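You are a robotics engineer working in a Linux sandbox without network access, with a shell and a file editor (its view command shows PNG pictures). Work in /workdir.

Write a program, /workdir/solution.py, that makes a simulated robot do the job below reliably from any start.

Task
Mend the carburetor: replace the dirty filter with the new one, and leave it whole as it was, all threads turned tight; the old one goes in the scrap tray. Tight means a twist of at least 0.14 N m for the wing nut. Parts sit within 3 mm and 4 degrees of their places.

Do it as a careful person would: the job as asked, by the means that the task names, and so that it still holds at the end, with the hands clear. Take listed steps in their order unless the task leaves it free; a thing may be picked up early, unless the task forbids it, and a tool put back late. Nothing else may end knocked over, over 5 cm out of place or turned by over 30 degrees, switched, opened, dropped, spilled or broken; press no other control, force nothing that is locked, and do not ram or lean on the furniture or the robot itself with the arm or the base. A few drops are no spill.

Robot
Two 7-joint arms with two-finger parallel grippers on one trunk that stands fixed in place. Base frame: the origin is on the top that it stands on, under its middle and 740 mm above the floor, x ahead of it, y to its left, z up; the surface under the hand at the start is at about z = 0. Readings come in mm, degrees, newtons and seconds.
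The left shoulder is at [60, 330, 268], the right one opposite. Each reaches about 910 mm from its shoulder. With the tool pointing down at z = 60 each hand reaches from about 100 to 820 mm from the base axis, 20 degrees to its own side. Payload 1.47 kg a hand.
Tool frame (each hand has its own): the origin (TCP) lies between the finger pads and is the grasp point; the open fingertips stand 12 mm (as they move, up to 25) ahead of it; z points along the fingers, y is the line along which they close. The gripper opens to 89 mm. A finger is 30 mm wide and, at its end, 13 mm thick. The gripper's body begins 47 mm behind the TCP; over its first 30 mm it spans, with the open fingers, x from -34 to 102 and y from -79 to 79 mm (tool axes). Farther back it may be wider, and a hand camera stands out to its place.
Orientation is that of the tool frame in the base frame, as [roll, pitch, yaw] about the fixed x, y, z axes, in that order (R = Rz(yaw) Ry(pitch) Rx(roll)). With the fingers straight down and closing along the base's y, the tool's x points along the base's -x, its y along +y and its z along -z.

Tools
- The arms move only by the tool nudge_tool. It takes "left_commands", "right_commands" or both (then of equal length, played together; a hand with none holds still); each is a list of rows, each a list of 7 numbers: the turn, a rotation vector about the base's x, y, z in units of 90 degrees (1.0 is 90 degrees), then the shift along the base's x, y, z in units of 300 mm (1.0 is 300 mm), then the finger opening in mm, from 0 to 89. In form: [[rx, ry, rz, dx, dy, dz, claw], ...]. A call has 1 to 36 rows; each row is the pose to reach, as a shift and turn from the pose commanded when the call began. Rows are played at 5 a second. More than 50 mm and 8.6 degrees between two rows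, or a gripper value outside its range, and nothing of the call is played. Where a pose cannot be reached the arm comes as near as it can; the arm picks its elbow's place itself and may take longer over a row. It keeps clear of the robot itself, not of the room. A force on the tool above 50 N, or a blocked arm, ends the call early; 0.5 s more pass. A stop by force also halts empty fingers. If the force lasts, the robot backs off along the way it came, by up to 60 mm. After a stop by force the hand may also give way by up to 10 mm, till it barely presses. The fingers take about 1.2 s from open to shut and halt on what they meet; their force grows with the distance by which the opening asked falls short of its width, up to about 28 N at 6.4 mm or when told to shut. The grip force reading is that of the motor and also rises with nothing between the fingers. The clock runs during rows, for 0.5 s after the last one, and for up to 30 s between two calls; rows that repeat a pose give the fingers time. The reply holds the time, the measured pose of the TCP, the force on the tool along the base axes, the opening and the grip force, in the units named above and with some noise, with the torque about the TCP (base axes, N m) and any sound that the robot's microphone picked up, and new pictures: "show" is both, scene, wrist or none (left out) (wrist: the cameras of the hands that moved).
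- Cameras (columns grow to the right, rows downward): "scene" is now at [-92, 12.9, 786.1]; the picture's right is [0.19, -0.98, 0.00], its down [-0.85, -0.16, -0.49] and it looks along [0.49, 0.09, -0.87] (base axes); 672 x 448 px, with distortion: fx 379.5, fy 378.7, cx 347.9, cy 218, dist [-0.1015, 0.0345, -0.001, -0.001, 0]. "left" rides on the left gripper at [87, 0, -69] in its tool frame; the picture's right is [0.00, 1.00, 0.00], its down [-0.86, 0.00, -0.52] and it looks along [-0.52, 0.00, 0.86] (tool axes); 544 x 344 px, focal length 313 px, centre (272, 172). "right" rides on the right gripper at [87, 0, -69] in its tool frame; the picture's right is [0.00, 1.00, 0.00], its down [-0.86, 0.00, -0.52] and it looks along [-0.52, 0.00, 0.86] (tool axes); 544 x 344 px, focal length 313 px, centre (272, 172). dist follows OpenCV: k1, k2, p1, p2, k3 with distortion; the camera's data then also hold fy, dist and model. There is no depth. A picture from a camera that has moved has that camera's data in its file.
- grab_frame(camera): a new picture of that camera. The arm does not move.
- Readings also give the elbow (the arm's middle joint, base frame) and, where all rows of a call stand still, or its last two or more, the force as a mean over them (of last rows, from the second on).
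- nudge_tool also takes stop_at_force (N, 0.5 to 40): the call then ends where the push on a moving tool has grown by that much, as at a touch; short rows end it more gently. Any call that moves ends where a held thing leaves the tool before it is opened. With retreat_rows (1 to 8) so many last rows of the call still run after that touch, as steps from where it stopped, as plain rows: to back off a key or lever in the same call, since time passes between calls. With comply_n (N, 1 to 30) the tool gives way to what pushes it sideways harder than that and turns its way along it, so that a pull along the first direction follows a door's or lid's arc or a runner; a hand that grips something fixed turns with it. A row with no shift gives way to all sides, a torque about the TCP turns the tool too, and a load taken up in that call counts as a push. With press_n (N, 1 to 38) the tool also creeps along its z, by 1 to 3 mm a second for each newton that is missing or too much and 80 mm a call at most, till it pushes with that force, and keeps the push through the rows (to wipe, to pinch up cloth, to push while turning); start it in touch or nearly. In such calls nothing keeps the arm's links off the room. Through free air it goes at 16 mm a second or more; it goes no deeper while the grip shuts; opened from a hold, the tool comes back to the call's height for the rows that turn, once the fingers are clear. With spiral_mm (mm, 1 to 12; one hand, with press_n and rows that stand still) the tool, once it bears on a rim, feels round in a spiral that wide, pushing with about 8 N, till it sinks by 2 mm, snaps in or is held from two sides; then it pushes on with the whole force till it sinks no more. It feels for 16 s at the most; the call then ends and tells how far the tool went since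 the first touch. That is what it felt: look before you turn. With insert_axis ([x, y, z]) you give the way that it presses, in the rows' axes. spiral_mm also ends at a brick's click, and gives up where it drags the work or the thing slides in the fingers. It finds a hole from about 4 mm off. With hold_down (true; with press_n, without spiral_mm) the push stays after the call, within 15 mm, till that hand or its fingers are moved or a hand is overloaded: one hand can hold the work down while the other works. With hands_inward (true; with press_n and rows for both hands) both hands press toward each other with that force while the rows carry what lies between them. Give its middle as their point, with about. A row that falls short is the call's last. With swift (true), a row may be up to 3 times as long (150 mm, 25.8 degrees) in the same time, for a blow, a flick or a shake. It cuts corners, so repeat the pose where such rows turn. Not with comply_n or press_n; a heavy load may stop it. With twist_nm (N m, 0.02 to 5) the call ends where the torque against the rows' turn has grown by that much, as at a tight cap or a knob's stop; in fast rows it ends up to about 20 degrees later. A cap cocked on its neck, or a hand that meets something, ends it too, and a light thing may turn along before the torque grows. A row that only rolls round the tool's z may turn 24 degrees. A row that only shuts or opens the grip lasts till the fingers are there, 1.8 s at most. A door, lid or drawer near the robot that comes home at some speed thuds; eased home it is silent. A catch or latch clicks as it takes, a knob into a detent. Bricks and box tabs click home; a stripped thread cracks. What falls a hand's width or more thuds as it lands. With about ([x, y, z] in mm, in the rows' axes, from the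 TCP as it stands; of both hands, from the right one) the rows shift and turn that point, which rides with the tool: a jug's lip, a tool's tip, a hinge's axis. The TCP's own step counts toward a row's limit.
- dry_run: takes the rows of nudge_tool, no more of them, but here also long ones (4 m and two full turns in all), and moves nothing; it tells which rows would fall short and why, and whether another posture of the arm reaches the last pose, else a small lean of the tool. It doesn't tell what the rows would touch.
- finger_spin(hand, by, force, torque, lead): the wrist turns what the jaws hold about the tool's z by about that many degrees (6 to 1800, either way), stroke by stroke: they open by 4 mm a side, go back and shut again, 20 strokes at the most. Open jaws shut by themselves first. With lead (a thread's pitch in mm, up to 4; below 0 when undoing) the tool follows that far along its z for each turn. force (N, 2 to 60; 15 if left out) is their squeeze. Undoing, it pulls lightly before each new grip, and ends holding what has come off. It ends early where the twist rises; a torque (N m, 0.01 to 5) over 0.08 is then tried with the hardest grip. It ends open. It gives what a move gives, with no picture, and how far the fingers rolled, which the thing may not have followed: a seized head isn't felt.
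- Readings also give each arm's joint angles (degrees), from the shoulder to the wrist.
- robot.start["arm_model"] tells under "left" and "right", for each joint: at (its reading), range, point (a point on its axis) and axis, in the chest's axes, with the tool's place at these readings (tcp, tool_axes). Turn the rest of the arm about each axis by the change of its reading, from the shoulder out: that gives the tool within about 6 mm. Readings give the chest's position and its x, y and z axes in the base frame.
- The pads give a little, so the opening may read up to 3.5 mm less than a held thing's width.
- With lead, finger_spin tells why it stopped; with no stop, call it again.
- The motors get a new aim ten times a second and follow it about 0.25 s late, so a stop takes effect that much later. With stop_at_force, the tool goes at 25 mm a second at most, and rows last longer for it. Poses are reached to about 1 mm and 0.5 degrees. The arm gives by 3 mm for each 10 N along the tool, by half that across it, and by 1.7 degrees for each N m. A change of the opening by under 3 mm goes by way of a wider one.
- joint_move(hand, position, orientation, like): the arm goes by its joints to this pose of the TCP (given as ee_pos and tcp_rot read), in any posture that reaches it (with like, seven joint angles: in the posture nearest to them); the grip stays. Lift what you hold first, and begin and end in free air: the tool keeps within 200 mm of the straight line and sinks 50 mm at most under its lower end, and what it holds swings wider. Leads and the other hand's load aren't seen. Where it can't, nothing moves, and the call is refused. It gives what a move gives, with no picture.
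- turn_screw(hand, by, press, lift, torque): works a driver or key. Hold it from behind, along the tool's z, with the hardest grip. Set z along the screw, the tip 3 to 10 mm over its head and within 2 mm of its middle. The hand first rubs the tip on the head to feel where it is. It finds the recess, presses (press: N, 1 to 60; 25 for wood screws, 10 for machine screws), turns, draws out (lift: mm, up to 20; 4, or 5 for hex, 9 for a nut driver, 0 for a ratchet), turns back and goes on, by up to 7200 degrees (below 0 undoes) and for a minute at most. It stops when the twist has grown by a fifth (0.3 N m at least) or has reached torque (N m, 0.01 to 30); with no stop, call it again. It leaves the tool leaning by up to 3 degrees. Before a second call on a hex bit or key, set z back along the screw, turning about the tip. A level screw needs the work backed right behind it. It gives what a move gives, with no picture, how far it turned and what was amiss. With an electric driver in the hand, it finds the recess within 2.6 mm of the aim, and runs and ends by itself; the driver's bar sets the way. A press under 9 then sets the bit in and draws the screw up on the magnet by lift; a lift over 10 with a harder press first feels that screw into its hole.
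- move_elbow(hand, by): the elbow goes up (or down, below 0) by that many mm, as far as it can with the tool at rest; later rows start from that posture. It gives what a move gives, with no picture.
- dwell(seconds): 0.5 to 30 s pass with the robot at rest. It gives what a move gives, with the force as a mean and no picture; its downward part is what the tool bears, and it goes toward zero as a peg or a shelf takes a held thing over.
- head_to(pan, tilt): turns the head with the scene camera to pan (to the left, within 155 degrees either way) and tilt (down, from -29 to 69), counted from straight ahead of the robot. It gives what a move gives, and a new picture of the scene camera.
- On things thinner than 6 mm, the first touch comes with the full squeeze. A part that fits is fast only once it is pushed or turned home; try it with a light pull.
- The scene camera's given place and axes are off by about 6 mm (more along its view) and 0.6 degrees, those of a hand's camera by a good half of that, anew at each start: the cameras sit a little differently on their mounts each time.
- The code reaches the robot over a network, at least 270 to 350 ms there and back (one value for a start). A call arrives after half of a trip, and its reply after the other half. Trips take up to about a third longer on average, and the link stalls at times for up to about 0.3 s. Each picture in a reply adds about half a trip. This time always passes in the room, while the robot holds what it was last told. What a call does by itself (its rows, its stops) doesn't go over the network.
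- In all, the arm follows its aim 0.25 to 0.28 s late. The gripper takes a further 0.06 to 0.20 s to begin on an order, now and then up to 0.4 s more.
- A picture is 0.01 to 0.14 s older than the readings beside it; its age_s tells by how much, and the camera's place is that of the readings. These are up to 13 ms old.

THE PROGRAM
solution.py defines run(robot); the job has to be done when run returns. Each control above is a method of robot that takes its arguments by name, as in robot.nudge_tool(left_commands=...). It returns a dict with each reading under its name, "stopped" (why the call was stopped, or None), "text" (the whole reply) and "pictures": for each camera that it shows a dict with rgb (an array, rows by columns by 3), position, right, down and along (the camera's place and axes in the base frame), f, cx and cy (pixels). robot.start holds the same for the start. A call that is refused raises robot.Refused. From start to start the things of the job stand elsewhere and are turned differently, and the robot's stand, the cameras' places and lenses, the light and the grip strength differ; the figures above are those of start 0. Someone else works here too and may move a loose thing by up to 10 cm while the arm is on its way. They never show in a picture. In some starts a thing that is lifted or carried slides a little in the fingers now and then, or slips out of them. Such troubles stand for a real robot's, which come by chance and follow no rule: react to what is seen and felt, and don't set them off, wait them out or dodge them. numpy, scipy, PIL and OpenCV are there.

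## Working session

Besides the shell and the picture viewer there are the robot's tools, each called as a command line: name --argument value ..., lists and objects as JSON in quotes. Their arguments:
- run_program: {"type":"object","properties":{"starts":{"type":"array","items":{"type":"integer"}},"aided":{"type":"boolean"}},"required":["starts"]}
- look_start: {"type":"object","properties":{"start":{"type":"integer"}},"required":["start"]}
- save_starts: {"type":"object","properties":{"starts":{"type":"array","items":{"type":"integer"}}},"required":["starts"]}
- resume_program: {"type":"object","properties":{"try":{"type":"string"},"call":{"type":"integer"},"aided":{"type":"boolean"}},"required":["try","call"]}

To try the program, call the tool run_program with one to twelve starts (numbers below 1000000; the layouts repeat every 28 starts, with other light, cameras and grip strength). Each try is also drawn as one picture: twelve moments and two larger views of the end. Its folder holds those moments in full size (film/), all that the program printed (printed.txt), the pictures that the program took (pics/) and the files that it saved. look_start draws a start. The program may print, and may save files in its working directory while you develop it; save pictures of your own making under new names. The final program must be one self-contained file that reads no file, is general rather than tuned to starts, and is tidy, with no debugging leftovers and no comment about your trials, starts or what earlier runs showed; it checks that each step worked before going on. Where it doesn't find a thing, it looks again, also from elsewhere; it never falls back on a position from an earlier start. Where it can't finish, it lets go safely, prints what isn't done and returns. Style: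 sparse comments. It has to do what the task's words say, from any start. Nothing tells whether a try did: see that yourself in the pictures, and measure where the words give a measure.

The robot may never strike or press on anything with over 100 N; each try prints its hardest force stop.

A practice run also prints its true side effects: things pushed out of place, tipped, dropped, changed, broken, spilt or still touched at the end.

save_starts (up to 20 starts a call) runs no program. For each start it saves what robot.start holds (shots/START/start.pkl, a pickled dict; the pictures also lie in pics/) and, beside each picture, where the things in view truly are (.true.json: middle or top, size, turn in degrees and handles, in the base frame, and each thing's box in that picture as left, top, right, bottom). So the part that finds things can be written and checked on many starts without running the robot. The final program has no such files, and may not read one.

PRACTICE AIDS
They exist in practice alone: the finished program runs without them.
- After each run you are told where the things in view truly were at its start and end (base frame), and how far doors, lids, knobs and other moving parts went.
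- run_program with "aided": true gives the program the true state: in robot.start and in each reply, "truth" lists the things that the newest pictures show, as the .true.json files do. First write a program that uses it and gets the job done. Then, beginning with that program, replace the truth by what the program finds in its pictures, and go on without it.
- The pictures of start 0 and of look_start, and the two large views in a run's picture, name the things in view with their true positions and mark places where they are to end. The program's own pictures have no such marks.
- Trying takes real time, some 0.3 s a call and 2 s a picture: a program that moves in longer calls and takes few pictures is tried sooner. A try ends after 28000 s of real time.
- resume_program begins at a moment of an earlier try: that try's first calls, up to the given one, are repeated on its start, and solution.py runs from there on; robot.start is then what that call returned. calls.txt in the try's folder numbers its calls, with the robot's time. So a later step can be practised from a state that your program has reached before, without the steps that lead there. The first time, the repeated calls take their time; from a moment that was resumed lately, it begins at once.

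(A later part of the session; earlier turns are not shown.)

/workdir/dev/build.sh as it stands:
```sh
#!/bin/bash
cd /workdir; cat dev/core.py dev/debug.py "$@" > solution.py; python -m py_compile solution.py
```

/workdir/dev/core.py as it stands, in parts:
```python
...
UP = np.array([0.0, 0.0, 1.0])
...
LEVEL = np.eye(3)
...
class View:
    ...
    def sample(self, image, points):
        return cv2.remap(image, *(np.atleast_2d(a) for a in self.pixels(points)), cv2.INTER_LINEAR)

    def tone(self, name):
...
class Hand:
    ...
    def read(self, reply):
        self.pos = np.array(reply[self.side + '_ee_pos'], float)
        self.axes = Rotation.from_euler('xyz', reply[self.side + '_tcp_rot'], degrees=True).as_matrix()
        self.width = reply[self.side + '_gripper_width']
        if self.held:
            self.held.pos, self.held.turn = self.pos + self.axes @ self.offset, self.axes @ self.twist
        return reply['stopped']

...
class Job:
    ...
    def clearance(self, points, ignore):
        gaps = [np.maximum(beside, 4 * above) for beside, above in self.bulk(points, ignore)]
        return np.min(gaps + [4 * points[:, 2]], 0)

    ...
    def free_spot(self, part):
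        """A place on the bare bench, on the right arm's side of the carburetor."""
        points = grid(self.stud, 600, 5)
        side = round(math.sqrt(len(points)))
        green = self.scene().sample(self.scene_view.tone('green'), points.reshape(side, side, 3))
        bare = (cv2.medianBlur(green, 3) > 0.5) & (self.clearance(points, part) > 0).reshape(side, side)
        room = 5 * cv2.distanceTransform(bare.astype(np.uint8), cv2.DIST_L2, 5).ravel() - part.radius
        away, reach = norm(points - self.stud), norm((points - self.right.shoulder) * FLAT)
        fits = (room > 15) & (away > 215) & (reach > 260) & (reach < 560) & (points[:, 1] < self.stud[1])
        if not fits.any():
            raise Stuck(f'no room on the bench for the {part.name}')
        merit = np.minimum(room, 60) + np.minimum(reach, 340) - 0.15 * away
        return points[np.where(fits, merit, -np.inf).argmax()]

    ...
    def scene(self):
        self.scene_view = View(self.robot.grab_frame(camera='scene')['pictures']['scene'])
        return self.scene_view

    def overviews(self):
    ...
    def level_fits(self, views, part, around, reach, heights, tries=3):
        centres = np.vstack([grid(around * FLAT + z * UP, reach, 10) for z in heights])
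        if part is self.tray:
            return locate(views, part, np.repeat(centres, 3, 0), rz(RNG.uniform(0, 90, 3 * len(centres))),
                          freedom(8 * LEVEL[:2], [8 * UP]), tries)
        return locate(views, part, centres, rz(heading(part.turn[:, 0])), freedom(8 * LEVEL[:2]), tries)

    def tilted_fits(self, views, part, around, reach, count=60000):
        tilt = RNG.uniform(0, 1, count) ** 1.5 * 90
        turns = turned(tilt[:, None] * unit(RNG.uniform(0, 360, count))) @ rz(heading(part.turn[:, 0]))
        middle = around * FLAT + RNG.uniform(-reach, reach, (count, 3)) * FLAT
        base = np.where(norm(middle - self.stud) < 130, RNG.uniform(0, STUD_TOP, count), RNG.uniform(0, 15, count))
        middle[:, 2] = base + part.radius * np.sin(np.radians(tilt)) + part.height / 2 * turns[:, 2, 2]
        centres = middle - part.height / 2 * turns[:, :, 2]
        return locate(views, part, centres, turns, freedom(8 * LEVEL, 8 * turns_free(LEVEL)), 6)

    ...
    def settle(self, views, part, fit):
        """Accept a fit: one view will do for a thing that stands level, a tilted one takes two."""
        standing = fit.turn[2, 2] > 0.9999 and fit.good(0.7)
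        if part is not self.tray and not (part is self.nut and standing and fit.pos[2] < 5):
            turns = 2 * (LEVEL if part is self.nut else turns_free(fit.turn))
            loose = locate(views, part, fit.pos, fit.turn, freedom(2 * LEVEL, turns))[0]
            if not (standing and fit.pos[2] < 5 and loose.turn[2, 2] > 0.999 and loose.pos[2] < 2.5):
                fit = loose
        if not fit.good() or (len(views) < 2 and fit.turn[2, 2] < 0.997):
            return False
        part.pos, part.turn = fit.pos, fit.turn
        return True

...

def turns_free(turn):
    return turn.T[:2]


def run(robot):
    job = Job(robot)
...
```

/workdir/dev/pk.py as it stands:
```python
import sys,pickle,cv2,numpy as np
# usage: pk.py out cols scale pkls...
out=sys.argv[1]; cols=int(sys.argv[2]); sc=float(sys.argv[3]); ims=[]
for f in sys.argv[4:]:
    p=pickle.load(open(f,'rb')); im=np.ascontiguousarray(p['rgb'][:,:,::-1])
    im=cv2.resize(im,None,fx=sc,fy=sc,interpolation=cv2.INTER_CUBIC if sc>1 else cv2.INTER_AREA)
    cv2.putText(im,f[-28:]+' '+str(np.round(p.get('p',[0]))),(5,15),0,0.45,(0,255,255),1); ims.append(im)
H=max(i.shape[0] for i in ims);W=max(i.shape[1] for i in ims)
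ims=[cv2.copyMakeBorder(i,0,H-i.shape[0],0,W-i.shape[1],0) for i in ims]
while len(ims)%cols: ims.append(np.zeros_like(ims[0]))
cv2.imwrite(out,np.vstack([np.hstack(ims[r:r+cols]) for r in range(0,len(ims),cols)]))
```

run_program --starts '[1]' --aided true

```text
start 1: the program crashed; ended at 31 s after 14 calls; force stops 0; side effects: none; picture: runs/016_start1/film.png
truly, at the start (base frame, mm): new filter middle [249.0, -228.0, 25.0], turned -10.0 degrees; air cleaner top middle [300.0, 30.0, 159.0], turned 90.0 degrees; wing nut middle [300.0, 30.0, 184.0], turned 90.0 degrees; dirty filter middle [300.0, 30.0, 123.0], turned 90.0 degrees; air scrap top [280.0, 310.0, 4.0], turned 90.0 degrees
truly, at the end (base frame, mm): new filter middle [249.0, -228.0, 25.0], turned -10.0 degrees; air cleaner top middle [300.0, 30.0, 159.0], turned 90.0 degrees; wing nut middle [300.0, 30.0, 184.0], turned 90.0 degrees; dirty filter middle [300.0, 30.0, 123.0], turned 90.0 degrees; air scrap top [280.0, 310.0, 4.0], turned 90.0 degrees; scrap tray middle [280.0, 310.0, 18.0], turned 90.0 degrees
  0.   0.7] Mz 0.0 j3 54 j7 -43 el 28 t 21.4
  . r nudge 13  [308.9, 27.3, 300.9] a-179 l0 w 88.7 F [0.5 0.6 0.5] Mz -0.01 j3 62 j7 38 el -8 t 24.8
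  pic 3 right
  . r nudge 13  [297.3, 20.5, 260.0] a-269 l0 w 88.7 F [ 0.7 -0.5 -0.5] Mz -0.04 j3 68 j7 112 el -73 t 29.0
  . r nudge 2  [298.5, 20.6, 244.3] a-269 l0 w 88.7 F [0.7 0.2 0.9] Mz 0.01 j3 70 j7 112 el -68 t 30.2
  pic 4 right
calibrate  right mount [0.62, -0.41, -1.61, 0.23, 0.06, 0.03] stud [299.92, 29.31, 0.0]
Traceback (most recent call last):
numpy._core._exceptions._UFuncOutputCastingError: Cannot cast ufunc 'multiply' output from dtype('float64') to dtype('bool') with casting rule 'same_kind'

During handling of the above exception, another exception occurred:

Traceback (most recent call last):
  File "solution.py", line 1086, in run
    def run(robot): _run(Spy(robot))
                    ~~~~^^^^^^^^^^^^
  File "solution.py", line 1009, in run
    steps[0][1]()
    ~~~~~~~~~~~^^
  File "solution.py", line 707, in survey
    if views and self.nut_on_stud(views, NUT_SEAT):
                 ~~~~~~~~~~~~~~~~^^^^^^^^^^^^^^^^^
  File "solution.py", line 1075, in w
    print(name, '' if out is None or isinstance(out, (list, View)) else np.round(out, 1), txt)
                                                                        ~~~~~~~~^^^^^^^^
numpy._core._exceptions._UFuncOutputCastingError: Cannot cast ufunc 'multiply' output from dtype('float64') to dtype('bool') with casting rule 'same_kind'
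```

```bash
cd /workdir && python - <<'E'
s=open('dev/debug.py').read()
s=s.replace("else np.round(out, 1), txt)","else (out if isinstance(out, (bool, np.bool_)) else np.round(out, 1)), txt)")
open('dev/debug.py','w').write(s)
E
dev/build.sh; cat runs/016_start1/printed.txt | head -40
```

```text
  . l joint 0  [395.8, 565.9, 379.7] a105 l0 w 88.6 F [-0.3 -0.2  0.2] Mz -0.03 j3 -3 j7 -110 el 49 t 3.2
  . r joint 0  [396.9, -564.1, 380.5] a-105 l0 w 88.7 F [ 0.3 -0.5  0.1] Mz -0.01 j3 -3 j7 -109 el 50 t 6.4
  pic 0 scene
  . r nudge 19  [294.5, 32.3, 306.8] a1 l0 w 88.7 F [-0.2 -1.4  0.4] Mz -0.01 j3 40 j7 -131 el 28 t 13.1
  pic 1 right
  . r nudge 13  [301.8, 39.5, 260.3] a-89 l0 w 88.7 F [-1.2  0.   0. ] Mz 0.02 j3 55 j7 -43 el 30 t 18.1
  . r nudge 2  [300.8, 38.8, 244.5] a-89 l0 w 88.7 F [-0.5  0.2 -0.6] Mz -0.01 j3 55 j7 -43 el 34 t 19.4
  pic 2 right
  . r nudge 2  [301.2, 37.8, 259.0] a-89 l0 w 88.7 F [-0.2  0.   0.7] Mz 0.0 j3 54 j7 -43 el 28 t 21.4
  . r nudge 13  [308.9, 27.3, 300.9] a-179 l0 w 88.7 F [0.5 0.6 0.5] Mz -0.01 j3 62 j7 38 el -8 t 24.8
  pic 3 right
  . r nudge 13  [297.3, 20.5, 260.0] a-269 l0 w 88.7 F [ 0.7 -0.5 -0.5] Mz -0.04 j3 68 j7 112 el -73 t 29.0
  . r nudge 2  [298.5, 20.6, 244.3] a-269 l0 w 88.7 F [0.7 0.2 0.9] Mz 0.01 j3 70 j7 112 el -68 t 30.2
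  pic 4 right
calibrate  right mount [0.62, -0.41, -1.61, 0.23, 0.06, 0.03] stud [299.92, 29.31, 0.0]
Traceback (most recent call last):
numpy._core._exceptions._UFuncOutputCastingError: Cannot cast ufunc 'multiply' output from dtype('float64') to dtype('bool') with casting rule 'same_kind'

During handling of the above exception, another exception occurred:

Traceback (most recent call last):
  File "solution.py", line 1086, in run
    def run(robot): _run(Spy(robot))
                    ~~~~^^^^^^^^^^^^
  File "solution.py", line 1009, in run
    steps[0][1]()
    ~~~~~~~~~~~^^
  File "solution.py", line 707, in survey
    if views and self.nut_on_stud(views, NUT_SEAT):
                 ~~~~~~~~~~~~~~~~^^^^^^^^^^^^^^^^^
  File "solution.py", line 1075, in w
    print(name, '' if out is None or isinstance(out, (list, View)) else np.round(out, 1), txt)
                                                                        ~~~~~~~~^^^^^^^^
```

run_program --starts '[1]' --aided true

```text
start 1: the program ran to its end; ended at 170 s after 75 calls; force stops 0; side effects: air nut is still touched; picture: runs/017_start1/film.png
truly, at the start (base frame, mm): new filter middle [249.0, -228.0, 25.0], turned -10.0 degrees; air cleaner top middle [300.0, 30.0, 159.0], turned 90.0 degrees; wing nut middle [300.0, 30.0, 184.0], turned 90.0 degrees; dirty filter middle [300.0, 30.0, 123.0], turned 90.0 degrees; air scrap top [280.0, 310.0, 4.0], turned 90.0 degrees
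truly, at the end (base frame, mm): new filter middle [249.0, -228.0, 25.0], turned -10.0 degrees; air cleaner top middle [300.0, 30.0, 159.0], turned 90.0 degrees; wing nut middle [301.0, 28.0, 243.0], turned -90.0 degrees; dirty filter middle [300.0, 30.0, 123.0], turned 90.0 degrees; air scrap top [280.0, 310.0, 4.0], turned 90.0 degrees; scrap tray middle [280.0, 310.0, 18.0], turned 90.0 degrees
2 j7 -38 el 57 t 141.0
nut_holds True wing nut [299.8  29.4 180.2] yaw -90 tilt 0.0 e0.74 c0.97 s1.00 TRUE [300.0, 30.0, 191.0] yaw -90.0 tilt 0 err [-0.2 -0.6 -1.3]
  . r nudge 2  [299.8, 30.8, 208.2] a-89 l1 w 47.5 F [0.1 0.1 0.1] Mz -0.01 j3 32 j7 -38 el 57 t 142.8
  . r nudge 10  [299.8, 31.1, 206.9] a-269 l1 w 47.5 F [-0.5  0.6  0.1] Mz 0.01 j3 44 j7 141 el 52 t 145.7
  . r nudge 2  [300.1, 30.8, 206.8] a-269 l1 w 14.3 F [ 0.8  0.  -0.1] Mz -0.01 j3 44 j7 141 el 52 t 147.8
  . r nudge 10  [299.9, 29.3, 207.3] a-89 l0 w 14.3 F [ 1.  -2.8  0.2] Mz -0.02 j3 30 j7 -38 el 59 t 150.6
  . r nudge 9 {'stop_at_force': 3.5} [299.9, 29.4, 207.3] a-89 l0 w 14.3 F [ 0.2 -3.1 -0.3] Mz -0.04 j3 30 j7 -38 el 59 t 152.1
     >> stopped in row 3 (right hand): the force on the tool changed by as much as was asked; the commanded pose now lies on the row's line, as far along as the tool got
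  . r nudge 2  [299.9, 29.3, 207.3] a-89 l1 w 14.3 F [ 0.3 -2.7 -1.9] Mz 0.0 j3 30 j7 -38 el 56 t 153.3
nut_holds True wing nut [299.8  29.4 180.8] yaw -90 tilt 0.0 e0.74 c0.97 s1.00 TRUE [300.0, 30.0, 191.0] yaw 90.0 tilt 0 err [-0.2 -0.6 -0.7]
  . r nudge 2  [299.8, 30.2, 208.5] a-89 l1 w 47.6 F [ 0.1 -0.3 -0.2] Mz 0.0 j3 30 j7 -38 el 55 t 155.2
  . r nudge 10  [300.3, 29.2, 209.3] a-270 l1 w 47.6 F [-0.2 -0.8  0.6] Mz 0.0 j3 42 j7 142 el 55 t 158.0
  . r nudge 2  [300.1, 29.2, 209.3] a-270 l1 w 14.2 F [-0.5 -0.1  0. ] Mz -0.07 j3 42 j7 142 el 55 t 160.1
  . r nudge 10  [299.6, 30.4, 210.0] a-89 l1 w 14.2 F [-0.4  0.5  0.1] Mz 0.03 j3 28 j7 -38 el 58 t 162.9
  . r nudge 9 {'stop_at_force': 3.5} [300.8, 30.4, 217.0] a-90 l1 w 14.2 F [-0.4  0.4  0.3] Mz -0.02 j3 28 j7 -38 el 55 t 165.6
nut_holds False wing nut [299.8  29.4 181.5] yaw -90 tilt 0.0 e0.74 c0.97 s1.00 TRUE [301.0, 30.0, 199.0] yaw -90.0 tilt 0 err [-1.2 -0.6 -8. ]
  pic 5 scene
free_spot RAISED Stuck('no room on the bench for the wing nut')
Stopped: no room on the bench for the wing nut. Not done: take the wing nut off, take the lid off, scrap the dirty filter, fit the new filter, put the lid on, tighten the wing nut.
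  . r nudge 2  [300.7, 30.4, 217.0] a-90 l1 w 14.2 F [ 0.3 -0.2 -0.2] Mz -0.01 j3 28 j7 -38 el 55 t 167.4
  . r nudge 3  [301.0, 28.8, 261.0] a-90 l1 w 14.2 F [0.  0.  0.6] Mz 0.04 j3 28 j7 -39 el 43 t 168.9
  pic 6 scene
free_spot RAISED Stuck('no room on the bench for the wing nut')
recover RAISED Stuck('no room on the bench for the wing nut')
The hands are not clear: no room on the bench for the wing nut.
```

```bash
cd /workdir && python - <<'E'
s=open('dev/core.py').read()
s=s.replace("""        green = self.scene().sample(self.scene_view.tone('green'), points.reshape(side, side, 3))
        bare = (cv2.medianBlur(green, 3) > 0.5) & (self.clearance(points, part) > 0).reshape(side, side)""","""        view = self.scene()
        green = view.sample(view.tone('green'), points.reshape(side, side, 3))
        bare = (cv2.medianBlur(green, 3) > 0.5) & (self.clearance(points + UP, part) > 0).reshape(side, side)""")
s=s.replace("""        self.scene_view = View(self.robot.grab_frame(camera='scene')['pictures']['scene'])
        return self.scene_view
""","""        return View(self.robot.grab_frame(camera='scene')['pictures']['scene'])
""")
s=s.replace("""def turns_free(turn):
    return turn.T[:2]


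""","")
s=s.replace("8 * turns_free(LEVEL)","8 * LEVEL[:2]").replace("turns_free(fit.turn)","fit.turn.T[:2]")
open('dev/core.py','w').write(s)
E
dev/build.sh; sed -n 14,60p runs/017_start1/printed.txt | cut -c1-200; python dev/pk.py dev/v.png 1 1.5 runs/017_start1/005_scene.pkl; ls runs/017_start1
```

```text
  pic 4 right
calibrate  right mount [1.15, -0.35, -1.65, 0.24, -0.07, -0.06] stud [299.79, 29.4, 0.0]
nut_on_stud True wing nut [299.9  29.5 173.3] yaw 90 tilt 0.0 e0.74 c0.97 s1.00 TRUE [300.0, 30.0, 184.0] yaw 90.0 tilt 0 err [-0.1 -0.5 -1.2]
  . r nudge 2  [299.9, 30.1, 225.8] a-270 l0 w 47.4 F [-0.5 -0.2 -1.1] Mz 0.0 j3 74 j7 113 el -71 t 31.0
  . r nudge 6 {'stop_at_force': 6} [299.7, 28.3, 201.7] a-270 l0 w 47.4 F [-0.7  0.9 -0.1] Mz 0.03 j3 76 j7 112 el -70 t 33.0
  . r nudge 2  [299.9, 28.3, 201.7] a-270 l0 w 14.2 F [0.4 0.2 0.2] Mz -0.05 j3 76 j7 112 el -70 t 34.9
  . r nudge 11  [299.2, 31.8, 202.4] a-73 l0 w 15.6 F [1.9 5.6 0.2] Mz -0.03 j3 56 j7 -58 el 39 t 38.0
  . r nudge 2  [299.1, 31.9, 202.3] a-73 l0 w 47.6 F [ 0.  -0.1  0.1] Mz 0.02 j3 56 j7 -59 el 39 t 40.2
  . r nudge 10  [300.4, 28.5, 202.2] a-270 l0 w 47.6 F [ 0.2 -0.9 -0.2] Mz 0.03 j3 77 j7 114 el -61 t 43.1
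  . r nudge 2  [299.9, 28.6, 202.1] a-270 l0 w 14.3 F [-1.6 -0.1  0.2] Mz 0.0 j3 77 j7 114 el -62 t 45.1
  . r nudge 10  [299.9, 31.0, 202.9] a-89 l1 w 14.3 F [0.4 6.8 0.4] Mz -0.02 j3 55 j7 -42 el 38 t 48.0
  . r nudge 2  [299.9, 31.0, 202.8] a-89 l1 w 48.0 F [0.2 0.1 0.1] Mz 0.03 j3 55 j7 -42 el 38 t 50.2
  . r nudge 10  [299.7, 29.2, 203.3] a-270 l0 w 48.0 F [-0.4  0.7  0.3] Mz 0.02 j3 76 j7 118 el -49 t 53.1
  . r nudge 2  [300.0, 29.2, 203.2] a-270 l0 w 14.6 F [ 0.7  0.1 -0. ] Mz 0.02 j3 76 j7 118 el -46 t 55.1
  . r nudge 10  [299.7, 30.6, 203.5] a-90 l0 w 14.6 F [1.1 4.  2. ] Mz -0.01 j3 54 j7 -41 el 42 t 58.1
  . r nudge 2  [299.7, 30.7, 203.5] a-90 l0 w 47.7 F [ 0.1 -0.1  0.2] Mz 0.01 j3 54 j7 -41 el 44 t 60.4
  . r nudge 10  [299.1, 27.9, 202.4] a-270 l0 w 47.7 F [ 0.3 -0.9  0.3] Mz 0.0 j3 76 j7 121 el -36 t 63.2
  . r nudge 2  [300.0, 28.0, 202.3] a-270 l0 w 14.1 F [ 1.3  0.1 -0. ] Mz 0.0 j3 76 j7 121 el -35 t 65.2
  . r nudge 10  [300.1, 31.6, 202.9] a-90 l1 w 14.1 F [2.8 6.6 0.5] Mz -0.01 j3 50 j7 -41 el 43 t 68.1
  . r nudge 2  [300.1, 31.6, 202.9] a-90 l1 w 47.4 F [ 0.3 -0.1  0. ] Mz -0.02 j3 50 j7 -40 el 43 t 70.4
  . r nudge 10  [300.0, 28.2, 203.6] a-270 l0 w 47.4 F [-0.5  0.8  0. ] Mz 0.03 j3 73 j7 126 el -14 t 73.2
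  . r nudge 2  [300.1, 28.1, 203.6] a-270 l0 w 14.5 F [0.3 0.1 0.1] Mz 0.02 j3 73 j7 126 el -14 t 75.3
  . r nudge 10  [299.9, 31.7, 204.2] a-89 l0 w 14.5 F [1.7 8.4 0.2] Mz 0.0 j3 48 j7 -40 el 49 t 78.1
  . r nudge 2  [299.9, 31.7, 204.1] a-89 l0 w 47.9 F [-0.   0.2  0.1] Mz 0.02 j3 48 j7 -40 el 51 t 80.4
  . r nudge 10  [300.4, 28.6, 203.7] a-270 l0 w 47.9 F [ 0.1  0.  -0.4] Mz 0.02 j3 70 j7 131 el 7 t 83.3
  . r nudge 2  [300.2, 28.4, 203.2] a-270 l0 w 14.4 F [-0.2  0.  -0.1] Mz 0.03 j3 70 j7 130 el 6 t 85.3
  . r nudge 10  [299.8, 31.2, 204.0] a-90 l1 w 14.4 F [ 2.8  9.  -1.9] Mz -0.04 j3 45 j7 -39 el 47 t 88.2
  . r nudge 2  [299.8, 31.2, 204.0] a-90 l1 w 47.6 F [0.  0.1 0.2] Mz 0.01 j3 45 j7 -39 el 47 t 90.4
  . r nudge 10  [299.8, 28.8, 204.9] a-270 l0 w 47.6 F [ 0.1 -0.9 -0.5] Mz -0.01 j3 64 j7 135 el 21 t 93.3
  . r nudge 2  [300.0, 28.6, 204.6] a-270 l0 w 14.2 F [ 0.3 -0.  -0.1] Mz 0.01 j3 64 j7 135 el 22 t 95.3
  . r nudge 10  [299.9, 30.9, 205.5] a-90 l1 w 14.2 F [ 3.5  8.7 -0.7] Mz -0.01 j3 41 j7 -39 el 49 t 98.2
  . r nudge 2  [299.9, 30.9, 205.4] a-90 l1 w 47.7 F [ 0.1 -0.3  0.1] Mz -0.03 j3 41 j7 -39 el 49 t 100.5
  . r nudge 10  [299.9, 27.2, 205.0] a-270 l0 w 47.7 F [-0.1  0.2 -0.3] Mz -0.01 j3 60 j7 136 el 32 t 103.3
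  . r nudge 2  [300.0, 27.2, 204.9] a-270 l0 w 14.3 F [0.3 0.1 0. ] Mz -0.02 j3 60 j7 136 el 32 t 105.4
  . r nudge 10  [299.9, 32.0, 205.8] a-90 l1 w 14.3 F [3.6 9.4 0.6] Mz -0.02 j3 39 j7 -38 el 53 t 108.2
  . r nudge 2  [299.9, 32.0, 205.7] a-90 l1 w 47.5 F [ 0.1 -0.2  0.1] Mz 0.01 j3 39 j7 -38 el 55 t 110.5
  . r nudge 10  [300.3, 27.9, 205.9] a-270 l0 w 47.5 F [-0.2 -0.9  0.5] Mz -0.02 j3 56 j7 138 el 38 t 113.3
  . r nudge 2  [299.9, 27.9, 205.8] a-270 l0 w 14.4 F [-0.2 -0.1  0.2] Mz -0.02 j3 56 j7 138 el 38 t 115.4
  . r nudge 10  [300.0, 31.6, 206.7] a-89 l1 w 14.4 F [1.  8.3 0.1] Mz -0.03 j3 37 j7 -39 el 52 t 118.3
  . r nudge 2  [300.0, 31.6, 206.7] a-89 l1 w 47.6 F [-0.   0.3  0. ] Mz 0.02 j3 37 j7 -39 el 52 t 120.6
  . r nudge 10  [299.1, 26.7, 206.7] a-270 l0 w 47.6 F [ 0.2  0.5 -0.1] Mz 0.02 j3 51 j7 139 el 38 t 123.5
  . r nudge 2  [299.6, 26.6, 206.7] a-270 l0 w 14.4 F [2.1 0.3 0. ] Mz 0.01 j3 51 j7 139 el 36 t 125.3
  . r nudge 10  [299.8, 31.7, 207.9] a-90 l1 w 14.4 F [ 2.9 10.9  0.7] Mz -0.02 j3 35 j7 -38 el 54 t 128.2
  . r nudge 2  [299.8, 31.7, 207.8] a-90 l1 w 47.6 F [0.1 0.1 0.2] Mz 0.01 j3 34 j7 -38 el 53 t 130.4
  . r nudge 10  [299.7, 27.4, 207.2] a-270 l0 w 47.6 F [ 0.2 -0.6  1. ] Mz -0.03 j3 47 j7 140 el 44 t 133.3
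  . r nudge 2  [299.9, 27.5, 207.1] a-270 l0 w 14.4 F [0.5 0.  0.1] Mz 0.03 j3 47 j7 140 el 44 t 135.3
  . r nudge 10  [299.8, 30.9, 208.1] a-90 l1 w 14.4 F [ 5.1 10.9  0. ] Mz -0.03 j3 32 j7 -38 el 55 t 138.2
000_scene.pkl
001_right.pkl
002_right.pkl
003_right.pkl
004_right.pkl
005_scene.pkl
006_scene.pkl
calls.txt
film
film.png
pics
printed.txt
solution.py
```

View /workdir/dev/v.png

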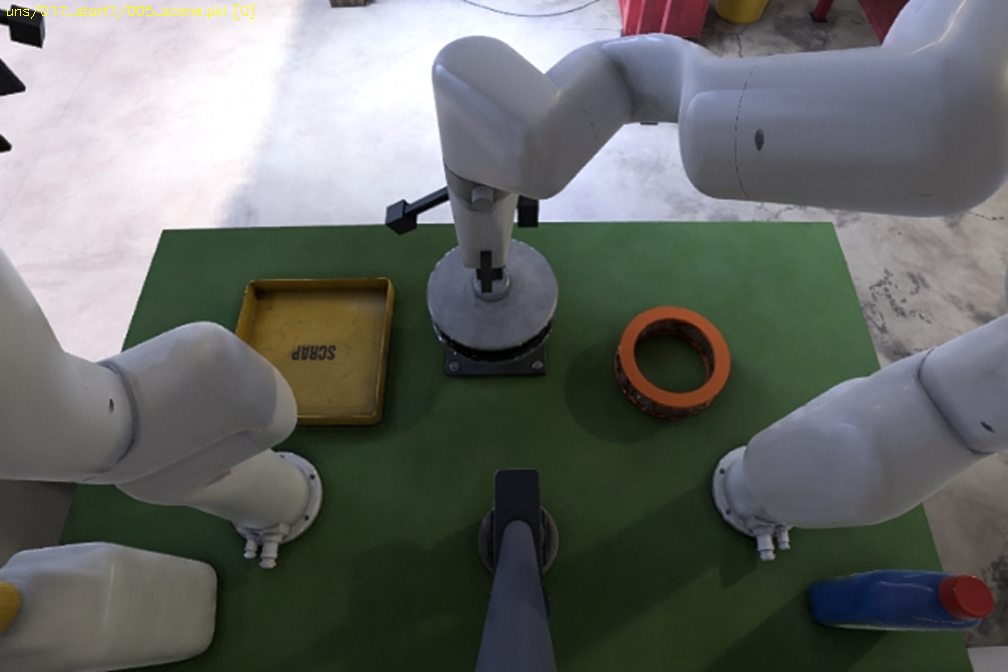

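run_program --starts '[1]' --aided true

```text
start 1: the program ran to its end; ended at 598 s after 271 calls; force stops 1, the hardest at 50 N; side effects: none; picture: runs/018_start1/film.png
truly, at the start (base frame, mm): new filter middle [249.0, -228.0, 25.0], turned -10.0 degrees; air cleaner top middle [300.0, 30.0, 159.0], turned 90.0 degrees; wing nut middle [300.0, 30.0, 184.0], turned 90.0 degrees; dirty filter middle [300.0, 30.0, 123.0], turned 90.0 degrees; air scrap top [280.0, 310.0, 4.0], turned 90.0 degrees
truly, at the end (base frame, mm): new filter middle [300.0, 30.0, 123.0], turned -10.0 degrees; air cleaner top middle [301.0, 30.0, 158.0], turned 90.0 degrees; wing nut middle [300.0, 30.0, 183.0], turned -153.0 degrees; dirty filter middle [278.0, 309.0, 29.0], turned 86.0 degrees; air scrap top [280.0, 310.0, 4.0], turned 90.0 degrees
dge 2  [299.1, 27.2, 201.8] a-109 l0 w 14.4 F [ 0.5 -0.2 -0.1] Mz -0.04 j3 43 j7 -20 el 48 t 530.7
  . r nudge 31 {'twist_nm': 0.15} [300.5, 31.9, 201.4] a-289 l1 w 14.4 F [ 5.4  9.8 -0.2] Mz 0.05 j3 66 j7 153 el 20 t 537.8
  . r nudge 2  [300.6, 31.9, 201.4] a-289 l1 w 47.8 F [0.  0.3 0.2] Mz -0.03 j3 66 j7 153 el 20 t 540.1
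  . r nudge 10  [300.6, 28.7, 201.1] a-109 l0 w 47.8 F [ 0.8 -0.5 -0.3] Mz 0.02 j3 43 j7 -20 el 53 t 542.9
  . r nudge 2  [299.5, 28.8, 200.8] a-109 l0 w 14.5 F [-1.3  0.3  0.1] Mz 0.03 j3 43 j7 -20 el 53 t 545.1
  . r nudge 31 {'twist_nm': 0.15} [300.1, 30.5, 200.6] a-289 l1 w 14.5 F [2.9 7.2 0.3] Mz 0.01 j3 66 j7 152 el 18 t 552.2
  . r nudge 2  [300.1, 30.5, 200.6] a-289 l1 w 47.7 F [ 0.  -0.  -0.2] Mz 0.0 j3 66 j7 152 el 18 t 554.5
  . r nudge 10  [300.4, 27.5, 201.2] a-109 l0 w 47.7 F [ 0.4 -0.6  0.2] Mz -0.01 j3 43 j7 -20 el 53 t 557.3
  . r nudge 2  [299.4, 28.0, 201.3] a-109 l0 w 14.2 F [-1.5  0.3  0. ] Mz 0.03 j3 43 j7 -20 el 53 t 559.4
  . r nudge 31 {'twist_nm': 0.15} [300.3, 30.6, 201.1] a-288 l1 w 14.2 F [2.9 9.2 0.4] Mz 0.07 j3 65 j7 152 el 23 t 566.4
  . r nudge 2  [300.3, 30.6, 201.1] a-288 l1 w 47.7 F [-0.4  0.2 -0.2] Mz 0.0 j3 65 j7 152 el 23 t 568.7
  . r nudge 10  [298.6, 27.5, 200.7] a-109 l0 w 47.7 F [0.2 0.2 0.3] Mz 0.01 j3 42 j7 -20 el 49 t 571.5
  . r nudge 2  [299.0, 27.0, 200.3] a-109 l0 w 14.6 F [ 0.8 -0.5  0. ] Mz 0.0 j3 42 j7 -20 el 49 t 573.6
  . r nudge 31 {'twist_nm': 0.15} [298.0, 28.1, 200.3] a-140 l0 w 14.6 F [ 0.6 -0.5  0. ] Mz 0.03 j3 45 j7 12 el 50 t 575.9
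     >> stopped in row 6 (right hand): the torque grew by the amount asked; the commanded pose is now the measured one
  . r nudge 36 {'twist_nm': 0.3} [298.6, 29.7, 200.3] a-174 l1 w 15.6 F [-0.4 -0.2  0.4] Mz 0.13 j3 47 j7 44 el 48 t 587.4
     >> stopped in row 36 (right hand): the torque grew by the amount asked; the commanded pose is now the measured one
tighten True 
  . r nudge 2  [298.7, 29.5, 200.1] a-174 l1 w 69.8 F [-0.2 -0.1  0. ] Mz 0.01 j3 47 j7 44 el 52 t 589.9
  . r nudge 2  [299.0, 28.3, 224.0] a-174 l0 w 69.8 F [ 0.3 -0.6  0.1] Mz 0.05 j3 46 j7 43 el 38 t 591.1
  pic 40 right
nut_on_stud True wing nut [300.8  29.3 174.2] yaw 27 tilt 0.0 e0.76 c0.99 s1.00 TRUE [300.0, 30.0, 183.0] yaw -153.0 tilt 0 err [ 0.8 -0.7  0.7]
  . r nudge 4  [297.6, 30.2, 320.6] a-174 l0 w 69.8 F [-1.1 -0.4 -1.2] Mz 0.0 j3 43 j7 43 el 27 t 593.5
  . r joint 0  [396.2, -565.3, 379.8] a-105 l0 w 69.8 F [ 0.6  0.2 -0.3] Mz 0.0 j3 -3 j7 -109 el 51 t 597.6
```

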